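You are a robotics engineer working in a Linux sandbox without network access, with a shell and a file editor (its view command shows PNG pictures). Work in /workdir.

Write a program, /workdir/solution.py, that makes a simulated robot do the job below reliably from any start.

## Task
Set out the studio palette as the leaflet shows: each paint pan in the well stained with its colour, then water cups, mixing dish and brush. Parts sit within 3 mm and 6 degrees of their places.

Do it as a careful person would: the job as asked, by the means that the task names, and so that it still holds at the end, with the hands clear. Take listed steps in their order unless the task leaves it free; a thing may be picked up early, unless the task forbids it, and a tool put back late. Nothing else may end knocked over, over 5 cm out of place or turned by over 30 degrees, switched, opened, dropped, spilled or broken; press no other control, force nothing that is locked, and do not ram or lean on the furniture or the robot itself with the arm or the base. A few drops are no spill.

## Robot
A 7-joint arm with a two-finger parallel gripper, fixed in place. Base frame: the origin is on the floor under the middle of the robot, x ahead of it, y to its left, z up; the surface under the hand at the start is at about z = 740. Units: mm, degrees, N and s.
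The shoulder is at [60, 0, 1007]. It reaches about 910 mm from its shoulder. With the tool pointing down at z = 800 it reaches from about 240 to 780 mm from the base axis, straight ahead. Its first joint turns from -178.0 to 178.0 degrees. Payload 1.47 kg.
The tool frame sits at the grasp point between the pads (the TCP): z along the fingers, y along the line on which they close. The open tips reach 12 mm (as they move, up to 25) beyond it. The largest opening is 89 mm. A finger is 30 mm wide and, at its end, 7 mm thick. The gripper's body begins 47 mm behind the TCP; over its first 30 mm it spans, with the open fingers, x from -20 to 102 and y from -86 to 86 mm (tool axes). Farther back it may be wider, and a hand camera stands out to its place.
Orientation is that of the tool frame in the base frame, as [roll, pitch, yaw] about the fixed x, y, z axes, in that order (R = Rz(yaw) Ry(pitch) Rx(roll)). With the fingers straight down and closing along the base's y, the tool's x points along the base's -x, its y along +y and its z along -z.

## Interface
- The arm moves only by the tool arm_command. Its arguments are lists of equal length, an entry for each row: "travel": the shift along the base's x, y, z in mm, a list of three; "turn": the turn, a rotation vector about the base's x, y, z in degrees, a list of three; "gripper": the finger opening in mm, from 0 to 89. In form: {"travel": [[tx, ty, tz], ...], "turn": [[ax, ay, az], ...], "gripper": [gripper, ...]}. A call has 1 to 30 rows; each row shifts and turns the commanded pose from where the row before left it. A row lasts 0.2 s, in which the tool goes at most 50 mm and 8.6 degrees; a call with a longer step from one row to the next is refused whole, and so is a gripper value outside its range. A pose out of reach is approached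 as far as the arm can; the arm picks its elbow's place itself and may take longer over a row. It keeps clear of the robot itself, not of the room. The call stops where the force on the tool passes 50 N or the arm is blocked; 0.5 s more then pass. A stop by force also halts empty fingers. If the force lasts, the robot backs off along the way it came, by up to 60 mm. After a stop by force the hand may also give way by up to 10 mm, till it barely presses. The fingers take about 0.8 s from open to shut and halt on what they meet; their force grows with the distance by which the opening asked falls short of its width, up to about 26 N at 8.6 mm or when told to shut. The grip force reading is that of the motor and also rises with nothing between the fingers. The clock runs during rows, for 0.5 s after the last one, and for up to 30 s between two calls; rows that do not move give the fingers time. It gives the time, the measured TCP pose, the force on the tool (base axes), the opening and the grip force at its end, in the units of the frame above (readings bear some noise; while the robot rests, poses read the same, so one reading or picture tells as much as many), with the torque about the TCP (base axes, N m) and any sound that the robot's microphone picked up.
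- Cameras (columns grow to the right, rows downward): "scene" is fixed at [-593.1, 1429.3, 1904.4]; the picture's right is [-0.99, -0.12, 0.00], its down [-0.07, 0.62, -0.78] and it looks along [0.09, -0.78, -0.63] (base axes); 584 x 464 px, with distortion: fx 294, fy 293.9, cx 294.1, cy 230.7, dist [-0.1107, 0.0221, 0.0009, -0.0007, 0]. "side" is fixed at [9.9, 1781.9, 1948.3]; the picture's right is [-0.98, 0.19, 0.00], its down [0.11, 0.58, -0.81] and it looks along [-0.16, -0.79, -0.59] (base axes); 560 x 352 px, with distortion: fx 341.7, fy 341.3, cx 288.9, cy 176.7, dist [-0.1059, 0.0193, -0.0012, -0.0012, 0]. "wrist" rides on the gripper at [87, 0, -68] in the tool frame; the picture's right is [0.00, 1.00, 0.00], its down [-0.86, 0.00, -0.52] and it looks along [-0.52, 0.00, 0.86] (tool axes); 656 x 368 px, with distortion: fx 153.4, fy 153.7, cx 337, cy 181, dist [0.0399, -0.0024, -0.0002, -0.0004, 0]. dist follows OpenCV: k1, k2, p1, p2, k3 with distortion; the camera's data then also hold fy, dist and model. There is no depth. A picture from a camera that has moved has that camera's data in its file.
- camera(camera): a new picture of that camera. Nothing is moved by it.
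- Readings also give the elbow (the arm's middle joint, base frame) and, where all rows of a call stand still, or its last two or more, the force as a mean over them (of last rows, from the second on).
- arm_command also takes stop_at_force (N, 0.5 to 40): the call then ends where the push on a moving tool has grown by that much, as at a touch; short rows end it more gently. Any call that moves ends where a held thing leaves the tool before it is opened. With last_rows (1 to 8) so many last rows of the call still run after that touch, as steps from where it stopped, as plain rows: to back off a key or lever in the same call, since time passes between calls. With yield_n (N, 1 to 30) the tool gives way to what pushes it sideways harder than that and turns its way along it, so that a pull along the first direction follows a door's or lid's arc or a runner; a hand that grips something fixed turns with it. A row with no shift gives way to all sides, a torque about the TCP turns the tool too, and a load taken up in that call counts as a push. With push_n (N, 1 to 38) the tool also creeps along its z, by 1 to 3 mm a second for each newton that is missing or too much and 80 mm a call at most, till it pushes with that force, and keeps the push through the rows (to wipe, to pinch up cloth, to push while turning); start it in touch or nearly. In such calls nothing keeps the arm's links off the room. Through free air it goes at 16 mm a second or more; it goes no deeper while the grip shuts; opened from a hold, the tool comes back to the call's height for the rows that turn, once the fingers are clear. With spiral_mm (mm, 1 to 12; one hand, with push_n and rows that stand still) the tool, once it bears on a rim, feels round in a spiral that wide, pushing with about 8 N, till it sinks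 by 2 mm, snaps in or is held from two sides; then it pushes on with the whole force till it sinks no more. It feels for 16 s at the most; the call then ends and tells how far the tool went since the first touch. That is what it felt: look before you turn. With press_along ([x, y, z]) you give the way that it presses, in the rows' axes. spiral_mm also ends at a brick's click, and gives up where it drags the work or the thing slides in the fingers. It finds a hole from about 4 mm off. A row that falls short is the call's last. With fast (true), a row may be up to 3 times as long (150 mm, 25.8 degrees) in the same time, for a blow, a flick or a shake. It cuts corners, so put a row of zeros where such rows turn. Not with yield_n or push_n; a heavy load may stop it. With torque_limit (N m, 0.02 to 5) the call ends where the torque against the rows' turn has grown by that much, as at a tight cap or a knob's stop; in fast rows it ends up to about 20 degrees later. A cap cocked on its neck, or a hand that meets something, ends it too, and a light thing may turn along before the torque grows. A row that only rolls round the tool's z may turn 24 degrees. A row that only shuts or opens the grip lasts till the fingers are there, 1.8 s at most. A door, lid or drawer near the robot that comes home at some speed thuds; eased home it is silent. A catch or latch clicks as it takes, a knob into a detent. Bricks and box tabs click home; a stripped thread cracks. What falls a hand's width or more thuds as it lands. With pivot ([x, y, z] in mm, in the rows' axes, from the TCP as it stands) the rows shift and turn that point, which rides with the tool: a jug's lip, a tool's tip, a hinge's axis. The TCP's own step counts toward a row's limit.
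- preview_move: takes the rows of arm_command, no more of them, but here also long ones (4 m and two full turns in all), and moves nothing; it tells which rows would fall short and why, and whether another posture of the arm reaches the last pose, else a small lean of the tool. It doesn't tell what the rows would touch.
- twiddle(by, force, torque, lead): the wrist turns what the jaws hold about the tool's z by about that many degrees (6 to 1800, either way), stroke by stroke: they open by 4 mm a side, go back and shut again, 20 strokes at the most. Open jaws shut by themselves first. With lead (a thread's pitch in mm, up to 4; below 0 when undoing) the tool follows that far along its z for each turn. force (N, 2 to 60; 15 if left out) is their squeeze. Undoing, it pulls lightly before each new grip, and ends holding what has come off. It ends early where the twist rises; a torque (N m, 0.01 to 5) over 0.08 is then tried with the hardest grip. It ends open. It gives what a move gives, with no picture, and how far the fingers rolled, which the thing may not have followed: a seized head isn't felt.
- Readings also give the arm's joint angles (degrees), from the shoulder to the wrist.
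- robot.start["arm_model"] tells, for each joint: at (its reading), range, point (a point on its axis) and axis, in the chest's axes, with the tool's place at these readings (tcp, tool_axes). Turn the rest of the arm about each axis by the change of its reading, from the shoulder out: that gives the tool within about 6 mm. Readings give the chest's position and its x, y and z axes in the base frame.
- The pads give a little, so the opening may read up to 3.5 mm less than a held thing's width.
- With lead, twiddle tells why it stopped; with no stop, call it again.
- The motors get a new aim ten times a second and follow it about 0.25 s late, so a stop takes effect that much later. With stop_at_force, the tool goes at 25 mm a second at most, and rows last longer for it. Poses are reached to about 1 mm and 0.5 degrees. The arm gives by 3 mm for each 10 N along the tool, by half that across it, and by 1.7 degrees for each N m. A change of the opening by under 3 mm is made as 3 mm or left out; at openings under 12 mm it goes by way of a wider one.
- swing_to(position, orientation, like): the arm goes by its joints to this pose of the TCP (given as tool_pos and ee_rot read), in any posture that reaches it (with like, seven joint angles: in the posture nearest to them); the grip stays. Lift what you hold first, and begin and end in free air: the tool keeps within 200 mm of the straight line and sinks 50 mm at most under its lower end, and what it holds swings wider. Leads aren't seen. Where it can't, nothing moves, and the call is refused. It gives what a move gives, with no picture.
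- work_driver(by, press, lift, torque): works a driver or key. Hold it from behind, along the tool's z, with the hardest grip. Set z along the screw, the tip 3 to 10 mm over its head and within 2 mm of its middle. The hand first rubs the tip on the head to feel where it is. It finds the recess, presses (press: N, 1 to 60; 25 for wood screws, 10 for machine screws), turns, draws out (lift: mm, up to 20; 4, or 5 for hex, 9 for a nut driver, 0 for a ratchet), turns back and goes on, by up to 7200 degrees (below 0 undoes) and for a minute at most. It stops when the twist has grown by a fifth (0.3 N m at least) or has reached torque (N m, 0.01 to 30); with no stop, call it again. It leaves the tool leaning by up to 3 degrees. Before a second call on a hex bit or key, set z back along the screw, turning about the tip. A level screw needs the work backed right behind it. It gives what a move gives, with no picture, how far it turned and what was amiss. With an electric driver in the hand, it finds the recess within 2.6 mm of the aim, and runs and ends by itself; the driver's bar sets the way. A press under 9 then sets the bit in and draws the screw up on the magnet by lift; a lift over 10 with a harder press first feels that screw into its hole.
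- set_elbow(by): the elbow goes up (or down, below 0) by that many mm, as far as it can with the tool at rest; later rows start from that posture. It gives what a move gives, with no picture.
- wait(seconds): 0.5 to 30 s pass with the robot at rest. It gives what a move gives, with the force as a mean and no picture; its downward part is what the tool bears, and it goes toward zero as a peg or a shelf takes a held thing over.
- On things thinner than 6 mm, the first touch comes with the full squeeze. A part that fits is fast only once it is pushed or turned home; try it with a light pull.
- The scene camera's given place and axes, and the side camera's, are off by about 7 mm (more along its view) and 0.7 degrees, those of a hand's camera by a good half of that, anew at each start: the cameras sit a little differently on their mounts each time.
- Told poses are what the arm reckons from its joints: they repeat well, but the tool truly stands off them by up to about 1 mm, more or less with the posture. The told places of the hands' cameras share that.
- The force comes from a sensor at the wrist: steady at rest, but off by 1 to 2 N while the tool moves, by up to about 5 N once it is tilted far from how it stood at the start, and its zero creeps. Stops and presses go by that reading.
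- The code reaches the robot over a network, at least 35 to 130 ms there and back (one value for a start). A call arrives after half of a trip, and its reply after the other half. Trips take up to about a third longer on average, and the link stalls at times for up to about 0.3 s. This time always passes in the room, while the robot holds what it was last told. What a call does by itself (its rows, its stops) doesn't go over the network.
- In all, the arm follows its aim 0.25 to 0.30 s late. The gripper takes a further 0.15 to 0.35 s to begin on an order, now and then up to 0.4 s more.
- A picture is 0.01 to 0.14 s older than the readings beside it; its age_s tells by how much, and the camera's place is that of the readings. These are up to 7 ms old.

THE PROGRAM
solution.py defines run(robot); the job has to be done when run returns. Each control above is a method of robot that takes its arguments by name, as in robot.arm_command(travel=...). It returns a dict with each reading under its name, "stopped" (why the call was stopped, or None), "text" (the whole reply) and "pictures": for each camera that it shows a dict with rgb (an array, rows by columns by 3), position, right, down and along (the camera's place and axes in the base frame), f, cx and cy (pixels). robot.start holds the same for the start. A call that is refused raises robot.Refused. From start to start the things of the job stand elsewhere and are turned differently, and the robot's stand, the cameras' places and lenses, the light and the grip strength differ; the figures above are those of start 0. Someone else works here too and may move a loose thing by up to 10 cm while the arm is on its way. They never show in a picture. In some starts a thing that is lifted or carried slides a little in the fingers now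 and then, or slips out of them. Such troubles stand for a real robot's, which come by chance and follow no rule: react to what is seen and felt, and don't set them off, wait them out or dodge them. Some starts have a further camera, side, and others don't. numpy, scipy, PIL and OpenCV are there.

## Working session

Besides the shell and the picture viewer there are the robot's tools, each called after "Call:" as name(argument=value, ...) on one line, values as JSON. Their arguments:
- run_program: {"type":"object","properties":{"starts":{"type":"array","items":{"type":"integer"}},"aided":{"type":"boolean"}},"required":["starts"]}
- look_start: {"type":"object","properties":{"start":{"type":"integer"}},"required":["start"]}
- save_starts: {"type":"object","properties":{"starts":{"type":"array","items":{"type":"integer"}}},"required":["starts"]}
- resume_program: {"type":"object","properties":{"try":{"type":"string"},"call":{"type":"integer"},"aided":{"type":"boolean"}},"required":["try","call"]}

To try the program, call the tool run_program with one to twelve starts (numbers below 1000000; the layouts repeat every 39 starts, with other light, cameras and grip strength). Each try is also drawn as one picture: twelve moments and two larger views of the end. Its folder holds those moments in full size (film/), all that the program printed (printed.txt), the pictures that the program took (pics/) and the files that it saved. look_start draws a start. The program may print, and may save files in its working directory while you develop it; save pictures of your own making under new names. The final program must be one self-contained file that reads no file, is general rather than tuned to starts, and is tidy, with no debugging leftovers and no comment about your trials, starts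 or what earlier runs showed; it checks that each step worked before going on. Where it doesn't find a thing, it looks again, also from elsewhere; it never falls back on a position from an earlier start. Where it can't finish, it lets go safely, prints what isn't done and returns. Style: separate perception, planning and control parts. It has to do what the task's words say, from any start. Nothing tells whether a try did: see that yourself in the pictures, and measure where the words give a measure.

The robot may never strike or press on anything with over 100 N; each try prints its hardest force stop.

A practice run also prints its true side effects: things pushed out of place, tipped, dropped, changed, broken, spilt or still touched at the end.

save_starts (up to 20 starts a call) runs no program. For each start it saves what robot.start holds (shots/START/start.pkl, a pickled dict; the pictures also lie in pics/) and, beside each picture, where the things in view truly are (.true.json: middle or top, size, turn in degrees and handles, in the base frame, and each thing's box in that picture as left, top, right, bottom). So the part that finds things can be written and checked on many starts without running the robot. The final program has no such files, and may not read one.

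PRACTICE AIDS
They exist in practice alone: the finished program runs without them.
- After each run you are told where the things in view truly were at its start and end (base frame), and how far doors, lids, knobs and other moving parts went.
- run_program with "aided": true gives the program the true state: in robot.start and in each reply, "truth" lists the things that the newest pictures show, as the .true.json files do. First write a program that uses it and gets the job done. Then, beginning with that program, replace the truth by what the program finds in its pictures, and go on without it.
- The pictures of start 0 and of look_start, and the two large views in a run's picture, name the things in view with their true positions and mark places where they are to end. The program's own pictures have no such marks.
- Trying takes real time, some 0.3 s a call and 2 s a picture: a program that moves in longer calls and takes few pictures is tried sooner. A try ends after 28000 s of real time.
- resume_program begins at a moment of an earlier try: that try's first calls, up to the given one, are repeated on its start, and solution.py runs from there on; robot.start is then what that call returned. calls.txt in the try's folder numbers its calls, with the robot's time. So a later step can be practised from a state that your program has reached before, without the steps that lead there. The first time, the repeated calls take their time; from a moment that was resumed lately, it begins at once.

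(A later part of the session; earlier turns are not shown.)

```bash
cd /workdir && cat src/70_job.py dev/trace.py dev/log.py dev/data.py dev/build.sh
```

```text
# =============================================================================
# The job
# =============================================================================

TOLERANCE = np.array([2.0, 2.0, 4.5])


class Job:
    """Finds the things and sets them out one by one."""

    def __init__(self, robot):
        self.robot = robot
        self.arm = Arm(robot)
        self.hand = Hand(self.arm)
        self.kinematics = self.arm.kinematics
        self.ground = None
        self.parts, self.placed, self.fixtures = {}, set(), []

    # Looking ---------------------------------------------------------------

    def others(self, *names):
        return [part for name, part in self.parts.items() if name not in names]

    def room(self, name=None):
        """The room for handling the named part, or for moving about among all of them."""
        blocks = list(self.fixtures)
        if name == "mixing dish" and name in self.parts and self.hand.held is None:
            blocks.append(self.parts[name].pieces()[0])
        return Room(self.ground, self.others(name), blocks)

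    def look_at(self, room, point, distance, heading, lean):
        """A picture of a point, from as near to the wished side as the arm and the room allow."""
        self.arm.grip = OPEN
        changes = sorted(itertools.product((0, -25, 25, -50, 50, -90, 90), (0, 12, -12, 25, 40)),
                         key=lambda change: abs(change[0]) / 2 + abs(change[1]))
        tries = 0
        for aside, more in changes:
            tool = viewpoint(point, distance, heading + aside, lean + more, room.cruise)
            if tries < 3 and room.is_open(tool, OPEN) and self.kinematics.posture(tool) is not None:
                tries += 1
                if self.arm.travel(tool, room):
                    return [self.arm.look()]
        return []

    def spot_the_palette(self):
        """A picture that shows the palette and its rough pose; the hand turns about to find it."""
        arm, start = self.arm, self.arm.raised(self.arm.tool, TABLE_GUESS + 300)
        for angle in (None, 0, 35, -35, 70, -70, 105, -105):
            if angle is not None and not arm.swing(pose(turn(Z * angle) @ (420, 0, start[2, 3]), hand_axes(angle, 15))):
                continue
            view = arm.look()
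            palette, score = spot_palette(view)
            if score > 0.45:
                palette, share = calibrate([view], palette, arm.mount)
                if share > 0.5:
                    return view, palette
        raise Trouble("the palette is not in sight")

    def find_palette(self):
        """Measures the palette and the camera's mount from several sides and by a light touch."""
        arm = self.arm
        view, palette = self.spot_the_palette()
        views, room = [view], Room(Ground(palette))
        for distance, aside, lean in ((230, 0, 20), (190, 60, 35), (170, 110, 0), (190, -50, 30),
                                      (160, -110, -5), (150, 0, 50), (150, -60, -15)):
            views += self.look_at(room, palette[:3, 3], distance, self.kinematics.azimuth(palette[:3, 3]) + aside, lean)
            palette, share = calibrate(views, palette, arm.mount)
        if share < 0.5:
            raise Trouble("the palette could not be measured")
        spots = [carry(palette, (x, -90, tip_reach(0))) for x in (-130, 130)]
        spot = min(spots, key=lambda s: abs(np.linalg.norm(s[:2]) - 480))
        touch = pose(spot, hand_axes(self.kinematics.azimuth(spot)))
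        arm.grip = 0.0
        if arm.travel(shifted(touch, Z * 8), room) and not arm.feel(shifted(touch, -Z * 4), 1.0, 2):
            arm.follow([arm.aim])
            if abs(arm.tool[2, 3] - spot[2]) < 3.5:
                palette = calibrate(views, shifted(palette, Z * (arm.tool[2, 3] - spot[2])), arm.mount, True)[0]
        arm.move(shifted(arm.aim, Z * 40))
        self.ground = Ground(palette)
        return views

    def survey(self, views=(), twist=0):
        """Looks all round the palette and takes stock of the parts that are not in place."""
        palette, room, views = self.ground.palette, self.room(), list(views)
        for x, y, aside, lean in SURVEY:
            point = carry(palette, (x, y, 0))
            views += self.look_at(room, point, 190, self.kinematics.azimuth(point) + aside + twist, lean)
        self.ground = ground = Ground(palette, views)
        self.parts = {name: self.parts[name] for name in self.placed}
        low, high = ground.mat_low - 46, ground.mat_high + (46, 70)

        def skip(spot):
            return (not twist and ground.is_on_palette(spot, -5)) or ground.height(spot, ground.tall) > spot[2] + 20

        for name, box in (("mixing dish", (low + 30, high - 30)), ("brush", ((-80, 110), (80, 180))),
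                          ("brush", (low + 30, high - 30))):
            if name not in self.parts:
                part = recognise(name, views, ground, *box, self.others())
                self.parts.update({name: part} if part else {})
        fits = search([PAINTED_PAN, WHITE_PAN], views, ground, low, high, 5 if twist else 3, skip)
        missing = [name for name in PAN_WELLS if name not in self.parts]
        self.parts.update(name_pans(fits, missing, views, ground, self.others()))
        missing = [name for name in CUPS if name not in self.parts]
        fits = search([CUP], views, ground, low, high, skip=skip) if missing else []
        for guess in distinct(fits, self.others())[:6]:
            if missing and distinct([guess], self.others()):
                cup = self.seek(missing[0], guess, 16)[0]
                self.parts.update({missing.pop(0): cup} if cup else {})
        self.note_cradle()

    def note_cradle(self):
        """A brush that lies above the mat is on its cradle, which stays behind."""
        brush = self.parts.get("brush")
        if brush and not self.fixtures and not self.ground.is_on_palette(brush.centre):
            if brush.centre[2] - self.ground.height(brush.centre) > BRUSH_RADIUS + 5:
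                axes = pose(brush.centre, turn(Z * bearing(brush.pose[:3, 2])))
                self.fixtures = [carry(axes, corners((x - 5, -14, -10), (x + 5, 14, 6))) for x in (-FORK_X, FORK_X)]

    def inspect(self, part, distance=135):
        """Close pictures of a part from two sides, or three if it does not lie flat."""
        room, heading = self.room(), self.kinematics.azimuth(part.centre)
        sides = [(heading + aside, 0) for aside in (-50, 50)]
        if part.shape is not BRUSH and part.tilt > 45:
            axis = heading + wrap(bearing(part.pose[:3, 2]) - heading, 180)
            sign = -1 if axis > heading else 1
            sides = [(axis + sign * aside, lean) for aside, lean in ((15, -8), (90, 20), (165, -8))]
        elif distance > 135 or (part.shape is not BRUSH and part.tilt > 6):
            sides = [(heading + aside, lean) for aside, lean in ((-85, 0), (0, 15), (85, 0))]
        if self.kinematics.spin(self.arm.tool) > 0:
            sides.reverse()
        distance += 0.6 * (part.shape.radius - 25)
        return [view for side in sides for view in self.look_at(room, part.centre, distance, *side)]

    def seek(self, name, guess, reach):
        """The named part as seen from close by, if it lies within reach of a guess, and the pictures."""
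        views = self.inspect(guess)
        part = views and confirmed(name, guess, views, self.ground)
        if part and abs(part.tilt - guess.tilt) < 30:
            return part, views
        spot = self.ground.local(guess.centre)[:2]
        for size in sorted({16, reach}):
            if size > 16:
                views += self.inspect(Part(PAINTED_PAN, pose(guess.centre)), 230)
            part = views and recognise(name, views, self.ground, spot - size, spot + size, self.others(name))
            if part:
                views = self.inspect(part) + (views if size == 16 else [])
                part = confirmed(name, part, views, self.ground)
            if part:
                return part, views
        return None, views

    def find(self, name):
        """Where the named part is now, and close pictures of it; looks ever more widely."""
        for twist in (None, 40, -40):
            if twist:
                self.survey(twist=twist)
            if name in self.parts:
                part, views = self.seek(name, self.parts[name], 128)
                if part:
                    self.parts[name] = part = Part(part.shape, levelled(part), part.score)
                    return part, views
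        raise Lost("it was not found")

    def sits_right(self, name, views):
        """Whether the pictures show the named part seated in its place."""
        shape, home = SHAPES[name], self.ground.palette @ HOMES[name]
        views = [view.without(self.others(name)) for view in views] if shape is DISH else views
        part = fit_part(shape, home, views, LEVEL if len(views) < 2 else LOOSE)
        return part.score > SURE[shape.kind] and (off_home(name, part, self.ground.palette) < TOLERANCE).all()

    # Handling --------------------------------------------------------------

    def pick(self, name, part, views, aside=False):
        """Picks a part up by the best plan that the arm can carry out, after a last look."""
        arm, room = self.arm, self.room(name)
        for plan in Planner(self.kinematics, room).plans(name, part, aside):
            tool = part.pose @ plan.grip
            arm.grip = plan.width + SLACK
            if not arm.travel(backed(tool, HOVER), room, [backed(tool, HOVER / 2), tool, shifted(tool, Z * 40)]):
                continue
            view = arm.look()
            last = fit_part(part.shape, part.pose, [view], LEVEL)
            if last.score < 0.5 * part.score or np.linalg.norm(last.centre - part.centre) > 3:
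                raise Trouble("the part has moved")
            part = fit_part(part.shape, part.pose, [view, view, *views[:3]], (2, 2, 0.1, 0.1, 0.1, 3))
            self.hand.take(part, plan.grip, plan.width)
            return plan
        return None

    def carry_to(self, name, tool, height):
        """Brings the held part to a height above a pose of the hand."""
        arrived = self.arm.travel(shifted(tool, Z * height), self.room(name), [tool])
        self.hand.check_hold()
        if not arrived:
            raise Trouble("the place is out of reach")

    def put_home(self, name, plan):
        """Lines the held part up over its place, lowers it in and lets go."""
        arm, hand = self.arm, self.hand
        height = WELL_DEPTH + 8
        self.carry_to(name, self.ground.palette @ plan.home @ inverse(hand.held), height)
        for attempt in range(3):
            for _ in range(3):
                view = hand.look()
                palette, share = palette_nearby(view.without([hand.part(), *self.others(name)]), self.ground.palette)
                seated = (palette if share > 0.4 else self.ground.palette) @ plan.home @ inverse(hand.held)
                change = np.abs(difference(arm.tool, shifted(seated, Z * height))).max()
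                arm.settle(shifted(seated, Z * height))
                hand.check_hold()
                if change < 2.5:
                    break
            short = hand.lower(seated)
            if short > 3 and attempt and hand.shape is not BRUSH:
                short = hand.jiggle(seated)
            if short < 3 or attempt == 2:
                break
            arm.move(shifted(seated, Z * height))
        hand.check_hold()
        self.parts[name] = hand.let_go(Z)

    def set_down(self, name, tool):
        """Sets the held part down on the mat, for a new grip."""
        arm, hand = self.arm, self.hand
        self.carry_to(name, tool, 12)
        arm.feel(shifted(tool, -Z * 5), 1.5, 3)
        part = hand.let_go(-arm.tool[:3, 2])
        self.parts[name] = Part(part.shape, self.as_it_falls(part))

    def as_it_falls(self, part):
        """The pose in which a part that is let go will probably come to lie."""
        rotation = part.pose[:3, :3]
        if part.shape is not BRUSH and part.tilt < 45:
            rotation = Rotation.align_vectors([Z], [rotation[:, 2]])[0].as_matrix() @ rotation
        return pose((*part.centre[:2], self.ground.rest_heights(part.shape, rotation[None], part.centre[None])[0, 0]),
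                    rotation)

    def free_the_hand(self, name):
        """After a mishap: sets down what the fingers still hold and notes where the part may be."""
        arm, hand = self.arm, self.hand
        if hand.held is None:
            return
        if hand.is_holding():
            ends = Planner(self.kinematics, self.room(name)).set_downs(hand.part(), inverse(hand.held), hand.width)
            for cost, tool, _ in sorted(ends, key=lambda end: end[0])[:3]:
                with contextlib.suppress(Trouble):
                    if cost < np.inf and hand.is_holding():
                        return self.set_down(name, tool)
        if hand.is_holding():
            arm.feel(shifted(arm.tool, -Z * 150), 3, 3)
        part = hand.let_go(Z)
        self.parts[name] = Part(part.shape, self.as_it_falls(part))

    def clear_the_way(self, name):
        """Moves the nearest loose neighbour of a part that cannot be gripped."""
        centre = self.parts[name].centre
        loose = {other: np.linalg.norm(part.centre - centre) - part.shape.radius
                 for other, part in self.parts.items() if other != name and other not in self.placed}
        for other in sorted(loose, key=loose.get)[:2]:
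            if loose[other] < 70:
                try:
                    plan = self.pick(other, *self.find(other), aside=True)
                    if plan:
                        return self.set_down(other, plan.release)
                finally:
                    self.free_the_hand(other)
        raise Trouble("there is no way to grip it")

    def set_out(self, name):
        """Brings one part to its place, as often as that takes."""
        self.placed.discard(name)
        for _ in range(9):
            try:
                part, views = self.find(name)
                if (off_home(name, part, self.ground.palette) < TOLERANCE).all():
                    break
                plan = self.pick(name, part, views)
                if plan is None:
                    self.clear_the_way(name)
                elif plan.home is None:
                    self.set_down(name, plan.release)
                else:
                    self.put_home(name, plan)
                    if self.sits_right(name, [self.arm.look()]):
                        break
            except Lost:
                return
            except Trouble:
                self.free_the_hand(name)
        else:
            return
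        self.parts[name] = Part(SHAPES[name], self.ground.palette @ HOMES[name])
        self.placed.add(name)

    def doubtful(self):
        """Those placed parts that pictures of the whole palette do not show in their places."""
        palette, room = self.ground.palette, self.room()
        views = []
        for x, y, aside in ((-70, -50, -50), (-70, 50, 50), (70, 50, -50), (70, -50, 50)):
            point = carry(palette, (x, y, 0))
            views += self.look_at(room, point, 160, self.kinematics.azimuth(point) + aside, 5)
        return [name for name in HOMES if name in self.placed and not self.sits_right(
            name, best_views(views, self.parts[name].centre, 3, SHAPES[name] is CUP))]

    def work(self):
        self.survey(self.find_palette())
        for stage in STAGES:
            for name in stage:
                self.set_out(name)
            for name in self.doubtful() + [name for name in stage if name not in self.placed]:
                self.set_out(name)

    def withdraw(self):
        self.arm.move(self.arm.raised(self.arm.aim, TABLE_GUESS + 150))
        self.arm.set_grip(OPEN)


# Points of the palette's frame to look at: x, y, the camera's turn from outward and the hand's lean.
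SURVEY = ((-170, -130, 0, 15), (-350, -130, -40, 15), (-350, 0, 40, 10), (-330, 150, -30, 15), (-170, 150, 30, 25),
          (0, 150, -20, 30), (170, 150, 40, 25), (220, 120, -70, 10), (350, 150, 0, 15), (340, 110, 70, 5),
          (370, 0, -40, 10), (210, 0, 30, 10), (350, -140, 40, 15), (180, -140, -30, 15), (0, -150, 20, 15))


def run(robot):
    job = Job(robot)
    try:
        job.work()
    except Trouble as trouble:
        print(f"Stopped: {trouble}.")
    job.withdraw()
    undone = [name + " pan" * (name in PAN_WELLS) for name in HOMES if name not in job.placed]
    print("Not set out: " + ", ".join(undone) + "." if undone else "The palette is set out.")


_run = run


def _fmt(x, job):
    if isinstance(x, Part):
        G = job.ground
        return '<%s %s tilt %.0f yaw %.0f s%.2f>' % (x.shape.kind, np.round(G.local(x.centre), 1).tolist(), x.tilt, bearing(x.pose[:3, 0]) - bearing(G.palette[:3, 0]), x.score)
    if isinstance(x, Plan):
        return '<plan %.1f w%.0f tz%s %s>' % (x.cost, x.width, np.round(x.grip[:3, 2], 2).tolist(), 'home' if x.home is not None else 'stage lean %.0f' % angle_between(x.release[:3, 2], -Z))
    if isinstance(x, View): return 'V'
    if isinstance(x, np.ndarray): return str(np.round(x[:3, 3] if x.shape == (4, 4) else x, 1).tolist())
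    if isinstance(x, (list, tuple)): return '[' + ' '.join(_fmt(a, job) for a in x) + ']'
    if isinstance(x, float): return '%.2f' % x
    return str(x)


def run(robot):
    import time, pickle, traceback
    R = _Logged(robot); S = {}; G = globals(); depth = [0]; t0 = time.time(); events = []
    init = Job.__init__
    def __init__(s, r): init(s, r); S['job'] = s
    Job.__init__ = __init__
    def dump():
        j = S['job']
        if j.ground: pickle.dump(dict(P=j.ground.palette, err=j.arm.mount.error, truth=R.truth, parts={n: p.pose for n, p in j.parts.items()}), open('cal.pkl', 'wb'))
    def wrap_(owner, name, after=None, quiet=False):
        f = getattr(owner, name) if owner else G[name]
        def g(*a, **k):
            j = S['job']; args = a[1:] if owner else a
            if not quiet: R.note('>' * (depth[0] + 1), name, _fmt(args, j), '#%d %.0fs' % (R.n, time.time() - t0)); old = R.tag; R.tag = name + ':' + (args[0] if args and isinstance(args[0], str) else old.split(':')[-1])
            depth[0] += 1
            try: r = f(*a, **k)
            except Trouble as e:
                R.note('!' * depth[0], name, 'TROUBLE', e)
                if not getattr(e, 'told', 0): e.told = 1; events.append('%s %s #%d' % (R.tag, e, R.n))
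                raise
            finally:
                depth[0] -= 1
                if not quiet: R.tag = old
            R.note('<' * (depth[0] + 1), name, _fmt(r, j), after(j, args, r) if after else '')
            return r
        setattr(owner, name, g) if owner else G.__setitem__(name, g)
    def ev(text): events.append('%s #%d' % (text, R.n)); return ''
    def stock(j, a, r):
        dump(); m = [n for n in HOMES if n not in j.parts]
        if m or S.get('surveyed'): ev('survey missing %s' % m)
        S['surveyed'] = 1
        return '\n' + '\n'.join('=   %s %s' % (n, _fmt(p, j)) for n, p in j.parts.items())
    wrap_(Job, 'find_palette', lambda j, a, r: (dump(), np.round(j.ground.palette[:3, 3], 1), np.round(j.arm.mount.error, 2)))
    wrap_(Job, 'survey', stock)
    for n in ('seek', 'pick', 'put_home', 'free_the_hand', 'set_out'): wrap_(Job, n)
    wrap_(Job, 'set_down', lambda j, a, r: ev('staged ' + a[0]))
    wrap_(Job, 'clear_the_way', lambda j, a, r: ev('cleared for ' + a[0]))
    wrap_(Job, 'doubtful', lambda j, a, r: (dump(), ev('doubtful %s' % r) if r else ''))
    wrap_(Job, 'sits_right', lambda j, a, r: '%s %s %s %s' % (a[0], _fmt(S['fit'], j), off_home(a[0], S['fit'], j.ground.palette).round(1), '' if r or len(a[1]) > 1 else ev('unseated ' + a[0])), True)
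    wrap_(Hand, 'take', lambda j, a, r: _fmt(j.hand.held, j))
    wrap_(Hand, 'look', lambda j, a, r: 'held %s pitch %.1f score %.2f' % (_fmt(j.hand.held, j), turn_vector(j.hand.held[:3, :3] @ S['held'][:3, :3].T)[1], S['fit'].score), True)
    wrap_(Hand, 'lower', lambda j, a, r: ev('short %.1f %s' % (r, R.tag.split(':')[-1])) if r > 2 else '', True)
    wrap_(Hand, 'jiggle', lambda j, a, r: ev('jiggled %.1f' % r), True)
    wrap_(None, 'palette_nearby', lambda j, a, r: np.round(difference(a[1], r[0]), 2), True)
    wrap_(None, 'confirmed', lambda j, a, r: 'best %s' % _fmt(S.get('best'), j), True)
    wrap_(None, 'recognise', None, True)
    fp, br, tk = G['fit_part'], G['best_reading'], Hand.take
    def fit(*a, **k): S['fit'] = fp(*a, **k); return S['fit']
    def best(*a, **k): S['best'] = br(*a, **k); return S['best']
    def take(s, *a): tk(s, *a); S['held'] = s.held
    G['fit_part'], G['best_reading'], Hand.take = fit, best, take
    try: _run(R)
    except Exception: R.note(traceback.format_exc()); print(traceback.format_exc()[-600:])
    R.note('EVENTS', '; '.join(events))
    print('%.0fs' % (time.time() - t0), '; '.join(events)[:700])


class _Logged:
    def __init__(s, robot):
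        import time
        s._r = robot; s.start = robot.start; s.Refused = robot.Refused; s.last = robot.start
        s.n = 0; s.shots = []; s.truth = robot.start.get('truth'); s.f = open('log.txt', 'w'); s.t0 = time.time(); s.tag = ''

    def note(s, *a):
        print(*a, file=s.f, flush=True)

    def __getattr__(s, name):
        import time, pickle
        def call(**k):
            s.n += 1
            opts = {a: b for a, b in k.items() if a not in ('travel', 'turn', 'gripper', 'position', 'orientation', 'like')}
            try:
                r = getattr(s._r, name)(**k)
            except s.Refused as e:
                s.note('  #%d' % s.n, name, 'REFUSED', e); raise
            if r.get('truth'): s.truth = r['truth']
            if name == 'camera':
                d = dict(r['pictures'][k['camera']]); d.update(tool_pos=s.last['tool_pos'], ee_rot=s.last['ee_rot'], width=s.last['width'], truth=r.get('truth'), tag=s.tag, call=s.n)
                d['rgb'] = cv2.imencode('.png', d['rgb'])[1]
                with open('shots.pkl', 'ab') as f: pickle.dump(d, f)
                s.note('  #%d shot %d %s' % (s.n, len(s.shots), s.tag)); s.shots.append(1)
            elif name == 'preview_move':
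                if 'short' in r['text']: s.note('  #%d' % s.n, r['text'][:200])
            else:
                s.last = r
                extra = [l for l in r['text'].split('\n') if l.split(':')[0] not in ('time', 'tool_pos', 'ee_rot', 'contact_force', 'wrist_torque', 'width', 'gripper_force', 'joint angles', 'elbow', 'chest position', 'chest axes') and not l.startswith('joints allow')]
                s.note('  #%d %.0fs' % (s.n, time.time() - s.t0), name[:5], len(k.get('travel', [])), opts or '', r['tool_pos'], r['ee_rot'], 'F', r['contact_force'], 'w', r['width'], r['gripper_force'], 'q', [round(a) for a in r['joint angles']], ' '.join(extra)[:260])
            return r
        return call
from sol import *
import sol, pickle, glob, time
np.set_printoptions(suppress=True,linewidth=200)
def shots(run,mount=None):
    if mount is None:
        mount=Mount(); mount.error=pickle.load(open(run+'/cal.pkl','rb'))['err']
    out=[]
    with open(run+'/shots.pkl','rb') as f:
        while True:
            try: d=pickle.load(f)
            except EOFError: break
            d['rgb']=cv2.imdecode(d['rgb'],1)
            v=View(d,reading_pose(d),d['width'],mount); v.tag=d['tag']; v.truth=d['truth']; v.call=d['call']; out.append(v)
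    return out
def cal(run): return pickle.load(open(run+'/cal.pkl','rb'))
def crop(v,pt,r=36,s=4):
    u=v.project(np.array(pt,float)); M=np.array([[s,0,r*s-u[0]*s],[0,s,r*s-u[1]*s]])
    return np.ascontiguousarray(np.clip(cv2.warpAffine(v.rgb,M,(2*r*s,2*r*s),flags=cv2.INTER_CUBIC),0,255).astype(np.uint8)[:,:,::-1]),M
def sheet(ims,cols,name='a'):
    ims=list(ims)
    while len(ims)%cols: ims.append(ims[0]*0)
    cv2.imwrite(f'/workdir/view/{name}.png',np.vstack([np.hstack(ims[i:i+cols]) for i in range(0,len(ims),cols)]))
def label(im,t,y=12): cv2.putText(im,t,(2,y),0,.42,(0,0,0),3); cv2.putText(im,t,(2,y),0,.42,(0,255,255),1); return im
def ray(v,u):
    K=np.array([[v.focal[0],0,v.middle[0]],[0,v.focal[1],v.middle[1]],[0,0,1]])
    x=cv2.undistortPointsIter(np.array([[u]],float),K,np.array(v.distortion,float),None,None,(3,50,1e-6))[0,0]
    return unit(v.camera[:3,:3]@np.r_[x,1])
def uncrop(M,p): return (np.array(p,float)-M[:,2])/M[0,0]
def onz(v,u,z): d=ray(v,u); return v.eye+d*(z-v.eye[2])/d[2]
def tri(obs):
    A=np.zeros((3,3));b=np.zeros(3)
    for v,u in obs: d=ray(v,u); Q=np.eye(3)-np.outer(d,d); A+=Q; b+=Q@v.eye
    return np.linalg.solve(A,b)

def draw(im,M,v,part,col=None):
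    S=part.shape; w=S.weights_from(carry(inverse(part.pose),v.eye),part.pose[2,:3]); i=np.nonzero(w)[0]
    for k,u in zip(i,v.project(carry(part.pose,S.points[i]))):
        p=M@np.r_[u,1]; cv2.circle(im,(int(p[0]*4),int(p[1]*4)),4,col or [(0,0,255),(0,255,0),(255,255,0)][S.looks[k]],-1,8,2)
    return im
def sname(s): return 'white' if s is WHITE_PAN else s.kind
def nms(parts):
    out=[]
    for p in parts:
        if not any(p.overlaps(o) for o in out): out.append(p)
    return out
#!/bin/bash
# build.sh [tail]: concatenates the parts
cd /workdir; cat src/[0-9]*.py > dev/sol.py
cp dev/sol.py solution.py
for t in "$@"; do cat dev/$t >> solution.py; done
```

```bash
cd /workdir && cat src/20_view.py src/25_ground.py
```

```text
# =============================================================================
# Perception: pictures
# =============================================================================


class Mount:
    """How the wrist camera truly sits, against its told place (in its own axes)."""

    def __init__(self):
        self.error = np.zeros(6)


class View:
    """A picture of the wrist camera with the state of the hand that took it."""

    def __init__(self, picture, tool, opening, mount):
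        self.rgb = np.asarray(picture["rgb"], np.float32)
        axes = np.array([picture["right"], picture["down"], picture["along"]], float).T
        self.told = pose(picture["position"], Rotation.from_matrix(axes).as_matrix())
        self.focal = np.array([picture["f"], picture.get("fy", picture["f"])])
        self.middle = np.array([picture["cx"], picture["cy"]])
        self.distortion = picture.get("dist", [0.0] * 5)
        self.tool, self.opening, self.mount = tool, opening, mount
        self.smooth = cv2.GaussianBlur(self.rgb, (0, 0), 0.6)
        tone = np.log(self.smooth + 30)
        self.tone = np.dstack([tone, tone.min(2)])
        self.busy = cv2.dilate(np.sqrt(np.abs(cv2.cornerMinEigenVal(tone.min(2), 21))), np.ones((15, 15)))
        self.refresh()

    def refresh(self):
        """Takes over the newest knowledge of the camera's mount."""
        self.camera = nudged(self.told, self.mount.error)
        self.eye = self.camera[:3, 3]
        self.clear = self._unhidden()

    def project(self, points, camera=None):
        camera = self.camera if camera is None else camera
        local = (points - camera[:3, 3]) @ camera[:3, :3]
        depth = np.maximum(local[..., 2], 1e-3)
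        x, y = local[..., 0] / depth, local[..., 1] / depth
        k1, k2, p1, p2, k3 = self.distortion
        r = np.minimum(x * x + y * y, 9.0)
        u = x * k + 2 * p1 * x * y + p2 * (r + 2 * x * x)
        v = y * k + 2 * p2 * x * y + p1 * (r + 2 * y * y)
        return np.stack([u, v], -1) * self.focal + self.middle

    def _unhidden(self):
        """The pixels that the hand does not cover."""
        mask = np.ones(self.rgb.shape[:2], np.uint8)
        half, tip = self.opening / 2, tip_reach(self.opening)
        pieces = [corners((-20, -60, -70), (30, 60, -43))]
        for side in (-1, 1):
            knuckle = corners((-17, side * (half - 1), tip - 62), (17, side * (half + 19), tip - 38))
            pieces.append(np.vstack([corners((-12, side * (half - 1), tip - 1),
                                             (12, side * (half + 8), tip + 1)),
                                     corners((-16, side * (half - 1), tip - 40),
                                             (16, side * (half + 11), tip - 16))]))
            pieces.append(np.vstack([knuckle, corners((-20, side * 10, -70), (22, side * 60, -60))]))
        for piece in pieces:
            outline = np.clip(self.project(carry(self.tool, piece)), -2000, 2000)
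            cv2.fillConvexPoly(mask, cv2.convexHull(np.round(outline).astype(np.int32)), 0)
        mask[:2], mask[-2:], mask[:, :2], mask[:, -2:] = 0, 0, 0, 0
        return mask

    def without(self, parts):
        """The same picture with what these parts cover left out."""
        view = copy.copy(self)
        view.clear = self.clear.copy()
        for piece in (piece for part in parts for piece in part.pieces()):
            if carry(inverse(self.camera), piece)[:, 2].min() > 15:
                outline = cv2.convexHull(np.round(self.project(piece)).astype(np.int32))
                cv2.fillConvexPoly(view.clear, outline, 0)
        return view

    def shows(self, pixels):
        return pick(self.clear, pixels) > 0

    def flattened(self, points):
        """The colours at a grid of points, and where they are in sight."""
        pixels = self.project(points)
        return sample(self.rgb, pixels), self.shows(pixels)


def sample(image, pixels, mode=cv2.INTER_LINEAR):
    """An image's values at pixels of shape (rows, columns, 2)."""
    pixels = np.clip(pixels, -50, 5000).astype(np.float32)
    return cv2.remap(image, pixels, None, mode, borderMode=cv2.BORDER_REPLICATE)


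def pick(image, pixels):
    """An image's values at the nearest pixels."""
    column = np.clip(pixels[..., 0] + 0.5, 0, image.shape[1] - 1).astype(np.intp)
    row = np.clip(pixels[..., 1] + 0.5, 0, image.shape[0] - 1).astype(np.intp)
    return image[row, column]


def level_grid(frame, low, high, z, step):
    """Points of a level patch of a frame: rows run along its y, columns along its x."""
    x, y = np.meshgrid(np.arange(low[0], high[0], step), np.arange(low[1], high[1], step))
    return carry(frame, np.stack([x, y, np.full_like(x, z, dtype=float)], -1))


def crossings(view, points, along, toward):
    """Pixels of edge points and the picture's directions across the edges."""
    pixels = view.project(points)
    run = unit(view.project(points + 0.1 * along) - pixels)
    across = np.stack([-run[..., 1], run[..., 0]], -1)
    side = ((view.project(points + 0.1 * toward) - pixels) * across).sum(-1)
    return pixels, across * np.where(side < 0, -1.0, 1.0)[..., None]


def best_peaks(response, offsets):
    """Place and height of the highest inner peak of each row of responses."""
    inner = response[:, 1:-1]
    peak = (inner >= response[:, :-2]) & (inner > response[:, 2:])
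    index = np.where(peak, inner, -1e9).argmax(1) + 1
    rows = np.arange(len(response))
    a, b, c = (response[rows, index + k] for k in (-1, 0, 1))
    part = np.clip(0.5 * (a - c) / np.minimum(a - 2 * b + c, -1e-6), -1, 1)
    return offsets[index] + part * (offsets[1] - offsets[0]), np.where(peak.any(1), b, 0.0)


def solve(residuals, start, spread, softness, trust=1.0, rounds=4):
    """Robust least squares about a prior of zero; gives the values and the residuals."""
    values = np.array(start, float)
    free = np.nonzero(spread)[0]
    prior = np.diag(1.0 / np.asarray(spread, float)[free] ** 2)
    misfit = residuals(values)
    steps = np.eye(len(values))[free] * 0.01
    slope = np.stack([(residuals(values + step) - misfit) / 0.01 for step in steps], 1)
    for _ in range(rounds):
        weight = trust / (1 + (misfit / softness) ** 2) ** 2 / softness ** 2
        change = np.linalg.solve((slope.T * weight) @ slope + prior,
                                 -(slope.T * weight) @ misfit - prior @ values[free])
        values[free] += change
        misfit = misfit + slope @ change
    return values, misfit


# =============================================================================
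# Perception: the palette, and the camera's mount
# =============================================================================

EDGE_POINTS, EDGE_BRIGHT = palette_edges()


def opponent(rgb):
    """Lightness and two colour contrasts."""
    r, g, b = np.moveaxis(np.asarray(rgb, np.float32), -1, 0)
    return np.stack([(r + g + b) / 3, r - g, (r + g) / 2 - b], -1)


def palette_pattern(step, radius):
    """The palette on its mat from above, with the palette's origin in the middle."""
    size = 2 * radius + 1
    fine = 4
    image = np.full((size * fine, size * fine, 3), (110, 120, 130), np.float32)

    def paint(low, high, colour):
        a, b = (tuple(int(v) for v in np.round((np.array(c) / step + radius + 0.5) * fine))
                for c in (low, high))
        cv2.rectangle(image, a, b, colour, -1)

    paint(PALETTE_LOW, PALETTE_HIGH, (205, 205, 205))
    for x, y, angle, colour in PAN_WELLS.values():
        half = (PAN_SIZE[1::-1] if angle else PAN_SIZE[:2]) / 2
        paint((x, y) - half, (x, y) + half, colour)
    return cv2.resize(image, (size, size), interpolation=cv2.INTER_AREA)


def spot_palette(view):
    """Rough pose of the palette in a picture and how well it matches (0 to 1)."""
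    step, radius, z = 6.0, 30, TABLE_GUESS - TABLE_LEVEL
    low = np.array([-500.0, -1000.0])
    fine, seen = view.flattened(level_grid(np.eye(4), low - step / 3, (1102, 1002), z, step / 3))

    def detail(rgb, valid):
        flat = opponent(rgb) * valid[..., None]
        around = cv2.GaussianBlur(flat, (0, 0), 5) / (cv2.GaussianBlur(valid, (0, 0), 5)[..., None] + 1e-3)
        return ((flat - around) * valid[..., None]).astype(np.float32)

    valid = (cv2.blur(seen.astype(np.float32), (3, 3))[1::3, 1::3] > 0.99).astype(np.float32)
    image = detail(cv2.blur(fine, (3, 3))[1::3, 1::3], valid)
    pattern = palette_pattern(step, radius)
    pattern = detail(pattern, np.ones(pattern.shape[:2], np.float32))
    best = (0.0, np.eye(4))
    for angle in range(0, 360, 5):
        spin = cv2.getRotationMatrix2D((radius, radius), -angle, 1)
        turned = cv2.warpAffine(pattern, spin, pattern.shape[:2])
        match = cv2.matchTemplate(image, turned, cv2.TM_CCORR)
        row, column = np.unravel_index(match.argmax(), match.shape)
        window = image[row:row + len(turned), column:column + len(turned)]
        score = match[row, column] / (np.linalg.norm(window) * np.linalg.norm(turned) + 1e-6)
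        if score > best[0]:
            x, y = low + step * (np.array([column, row]) + radius)
            best = (float(score), pose((x, y, z), turn(Z * angle)))
    return best[1], best[0]


def palette_marks(view, palette, reach, slide=0):
    """Where a picture shows the palette's edges: indices, pixels and directions.

    With slide, the whole outline is first shifted by up to so many pixels.
    """
    points, bright = carry(palette, EDGE_POINTS), EDGE_BRIGHT @ palette[:3, :3].T
    pixels, across = crossings(view, points, np.cross(bright, palette[:3, 2]), bright)
    good = view.shows(pixels - 2 * across) & view.shows(pixels + 2 * across)
    index = np.nonzero(good)[0]
    pixels, across = pixels[index], across[index]
    if len(index) < 10:
        return index[:0], pixels[:0], across[:0]
    grey = view.smooth.mean(2)
    if slide:
        shifts = np.array(list(itertools.product(range(-slide, slide + 1), repeat=2)))
        trial = pixels + shifts[:, None]
        gain = sample(grey, trial + 2 * across) - sample(grey, trial - 2 * across)
        pixels = pixels + shifts[np.clip(gain, -30, 30).sum(1).argmax()]
    offsets = np.arange(-reach, reach + 0.01, 0.25)
    line = pixels[:, None] + across[:, None] * offsets[:, None]
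    rise = (sample(grey, line + across[:, None] / 2, cv2.INTER_CUBIC)
            - sample(grey, line - across[:, None] / 2, cv2.INTER_CUBIC))
    offset, height = best_peaks(rise, offsets)
    found = height > 5
    return index[found], (pixels + across * offset[:, None])[found], across[found]


def fit_palette(views, palette, mount, spread, stages):
    """Fits the camera's mount and the palette's pose, which may be off by spread, to pictures.

    Gives the pose and the share of the edge points that were met.
    """
    base = palette
    values = np.r_[mount.error, np.zeros(6)]
    for reach, slide in stages:
        marks = [palette_marks(v, palette, reach, slide * (v is views[-1])) for v in views]

        def residuals(trial):
            points = carry(nudged(base, trial[6:]), EDGE_POINTS)
            return np.concatenate([
                ((v.project(points[i], nudged(v.told, trial[:6])) - seen) * across).sum(1)
                for v, (i, seen, across) in zip(views, marks)])

        for softness in (8, 3, 1.5) if slide else (reach / 3,):
            values, misfit = solve(residuals, values, spread, softness)
        palette = nudged(base, values[6:])
        if spread[0]:
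            mount.error = values[:6].copy()
            for view in views:
                view.refresh()
    expected = sum(v.shows(v.project(carry(palette, EDGE_POINTS))).sum() for v in views)
    return palette, float((np.abs(misfit) < 1).sum() / max(expected, 1))


def calibrate(views, palette, mount, height_known=False):
    """The palette's pose from several pictures (the newest last), along with the camera's mount."""
    spread = [3, 3, 6, 0.4, 0.4, 0.4, 30, 30, 0 if height_known else 10, 0, 0, 10]
    return fit_palette(views, palette, mount, spread, ((4, 12), (4, 0), (3, 0), (2, 0), (2, 0)))


def palette_nearby(view, palette):
    """The palette's pose as one close picture shows it, which takes out the arm's small errors."""
    spread = [0] * 6 + [2, 2, 0.05, 0, 0, 0.5]
    return fit_palette([view], palette, view.mount, spread, ((4, 0), (2.5, 0), (2, 0)))


# =============================================================================
# Perception: the ground
# =============================================================================


def mosaic(views, points):
    """The colours at a grid of points, each the median of the three best views of it."""
    colours, merits = [], []
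    for view in views:
        colour, seen = view.flattened(points)
        sight = view.eye - points
        colours.append(colour)
        merits.append(seen * sight[..., 2] / (sight ** 2).sum(-1))
    best = np.argsort(-np.array(merits), 0)[:3]
    colours = np.take_along_axis(np.array(colours), best[..., None], 0)
    seen = np.take_along_axis(np.array(merits), best, 0) > 0
    return np.median(np.where(seen[..., None], colours, colours[:1]), 0), seen[0]


class Ground:
    """The heights of table, mat and palette, and of the tall things that stand behind them."""

    LOW, HIGH = np.array([-700, -400]), np.array([700, 500])

    def __init__(self, palette, views=None):
        """Without pictures, all that lies well behind the palette counts as tall."""
        self.palette = palette
        self.floor = np.full((self.HIGH - self.LOW)[::-1], TABLE_LEVEL, np.float32)
        if views:
            self.mat_low, self.mat_high = self._mat_outline(views)
            self.tall = self._tall_things(views)
            white = np.median(mosaic(views, level_grid(palette, PALETTE_LOW, PALETTE_HIGH, 0, 5))[0], (0, 1))
            self.cast = white / white.mean()
            self._paint(self.mat_low, self.mat_high, MAT_LEVEL)
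        else:
            self.tall = self.floor.copy()
            self.tall[self._cell(PALETTE_HIGH + 115)[1]:] = TALLEST
        self._paint(PALETTE_LOW, PALETTE_HIGH, 0.0)
        for x, y, angle, _ in PAN_WELLS.values():
            half = (PAN_SIZE[1::-1] if angle else PAN_SIZE[:2]) / 2 + 2
            self._paint((x, y) - half, (x, y) + half, -WELL_DEPTH)
        self._paint(DISH_WELL - DISH_SIZE[:2] / 2 - 2, DISH_WELL + DISH_SIZE[:2] / 2 + 2, -WELL_DEPTH)
        for well in CUP_WELLS:
            cv2.circle(self.floor, self._cell(well), int(CUP_RADIUS + 2), -WELL_DEPTH, -1)
        for x in (-FORK_X, FORK_X):
            self._paint((x - 3, FORK_Y - 12), (x + 3, FORK_Y + 12), FORK_TOP)
            self._paint((x - 4, FORK_Y - 7), (x + 4, FORK_Y + 7), FORK_SADDLE)

    def _cell(self, point):
        return tuple(int(v) for v in np.round(np.subtract(point, self.LOW)))

    def _paint(self, low, high, level):
        cv2.rectangle(self.floor, self._cell(low), self._cell(high), float(level), -1)

    def _mat_outline(self, views):
        """The first long straight edge on each side of the palette."""
        step, low, high = 2.0, np.array([-520.0, -320.0]), np.array([520.0, 320.0])
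        picture, seen = mosaic(views, level_grid(self.palette, low, high, MAT_LEVEL, step))
        tone = cv2.GaussianBlur(np.log(picture + 10), (0, 0), 0.8)
        hue = tone - 0.7 * tone.mean(2, keepdims=True)
        outline = np.zeros((2, 2))
        for axis in (0, 1):
            rise = np.linalg.norm(np.gradient(hue, axis=1 - axis), axis=2) * seen
            across = np.arange(low[1 - axis], high[1 - axis], step)
            span = np.abs(across) < 130 if axis == 0 else np.abs(np.abs(across) - 240) < 80
            profile = np.median(np.compress(span, rise, axis), axis)
            places = np.arange(low[axis], high[axis], step)
            for side, (sign, start) in enumerate(((-1, PALETTE_LOW[axis]), (1, PALETTE_HIGH[axis]))):
                outward = np.nonzero(sign * (places - start) > 25)[0][::sign]
                first = np.argmax(profile[outward] > 0.3 * profile[outward].max())
                outline[side, axis] = places[outward[first + profile[outward[first:first + 3]].argmax()]]
        return outline

    def _tall_things(self, views):
        """Heights for the leaflet and other large pale things beyond the mat, which lean back."""
        step = 5
        points = level_grid(self.palette, self.LOW, self.HIGH, TABLE_LEVEL, step)
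        picture, seen = mosaic(views, points)
        hue = picture / (picture.mean(2, keepdims=True) + 1)
        tint = np.linalg.norm(hue - np.median(hue[seen & self.is_on_palette(points)], 0), axis=2)
        behind = self.local(points)[..., 1] - self.mat_high[1]
        table = np.median(tint[seen & (behind > 15) & (behind < 45)])
        pale = (behind > 15) & (~seen | (tint < 0.5 * table))
        pale = cv2.morphologyEx(pale.astype(np.uint8), cv2.MORPH_OPEN, np.ones((3, 3), np.uint8))
        count, labels, stats, _ = cv2.connectedComponentsWithStats(pale)
        large = np.isin(labels, 1 + np.nonzero(stats[1:, cv2.CC_STAT_AREA] * step ** 2 > 6000)[0])
        large = np.maximum.accumulate(large, 0).astype(np.uint8)
        depth = cv2.distanceTransform(cv2.dilate(large, np.ones((3, 3), np.uint8)), cv2.DIST_L2, 3)
        heights = np.minimum(TABLE_LEVEL + depth * step * 4, TALLEST).astype(np.float32)
        return cv2.resize(heights, self.floor.shape[::-1], interpolation=cv2.INTER_LINEAR)

    def light(self, view):
        """How bright a picture is, by the mat, and the colour of its light, by the palette."""
        points = level_grid(self.palette, self.mat_low + 5, self.mat_high - 5, MAT_LEVEL, 10)
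        colours, seen = view.flattened(points)
        seen &= ~self.is_on_palette(points, 15)
        return self.cast * (np.median(colours[seen]) / MAT_GREY if seen.sum() > 20 else 1.0)

    def local(self, points):
        return carry(inverse(self.palette), points)

    def height(self, points, heights=None):
        """The height of the floor (or of another map of heights) under points."""
        cells = self.local(points)[..., :2] - self.LOW
        return pick(self.floor if heights is None else heights, cells) + self.palette[2, 3]

    def downhill(self, point, radius):
        """The way in which the floor steps down round a point, or None where it is level."""
        around, out = ring(radius, 0, 24)
        slope = -self.height(point + around) @ out
        return unit(slope) if np.linalg.norm(slope) > 15 else None

    def rest_heights(self, shape, rotations, spots):
        """For each rotation, the heights at which a part meets the floor with its middle over spots."""
        skin = shape.skin @ rotations.transpose(0, 2, 1)
        lowest = np.argsort(skin[..., 2], 1)[:, :len(shape.skin) * 2 // 3:len(shape.skin) // 60 + 1]
        skin = np.take_along_axis(skin, lowest[..., None], 1)
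        stride = (1, self.floor.shape[1])
        cells = (np.round(skin @ self.palette[:3, :2]) @ stride).astype(np.int32)[..., None] \
            + (np.round(self.local(spots)[:, :2] - self.LOW) @ stride).astype(np.int32)
        return (self.floor.take(cells, mode="clip") - skin[..., 2:].astype(np.float32)).max(1) + self.palette[2, 3]

    def is_on_palette(self, point, margin=0.0):
        spot = self.local(point)[..., :2]
        return ((spot > PALETTE_LOW - margin) & (spot < PALETTE_HIGH + margin)).all(-1)
```

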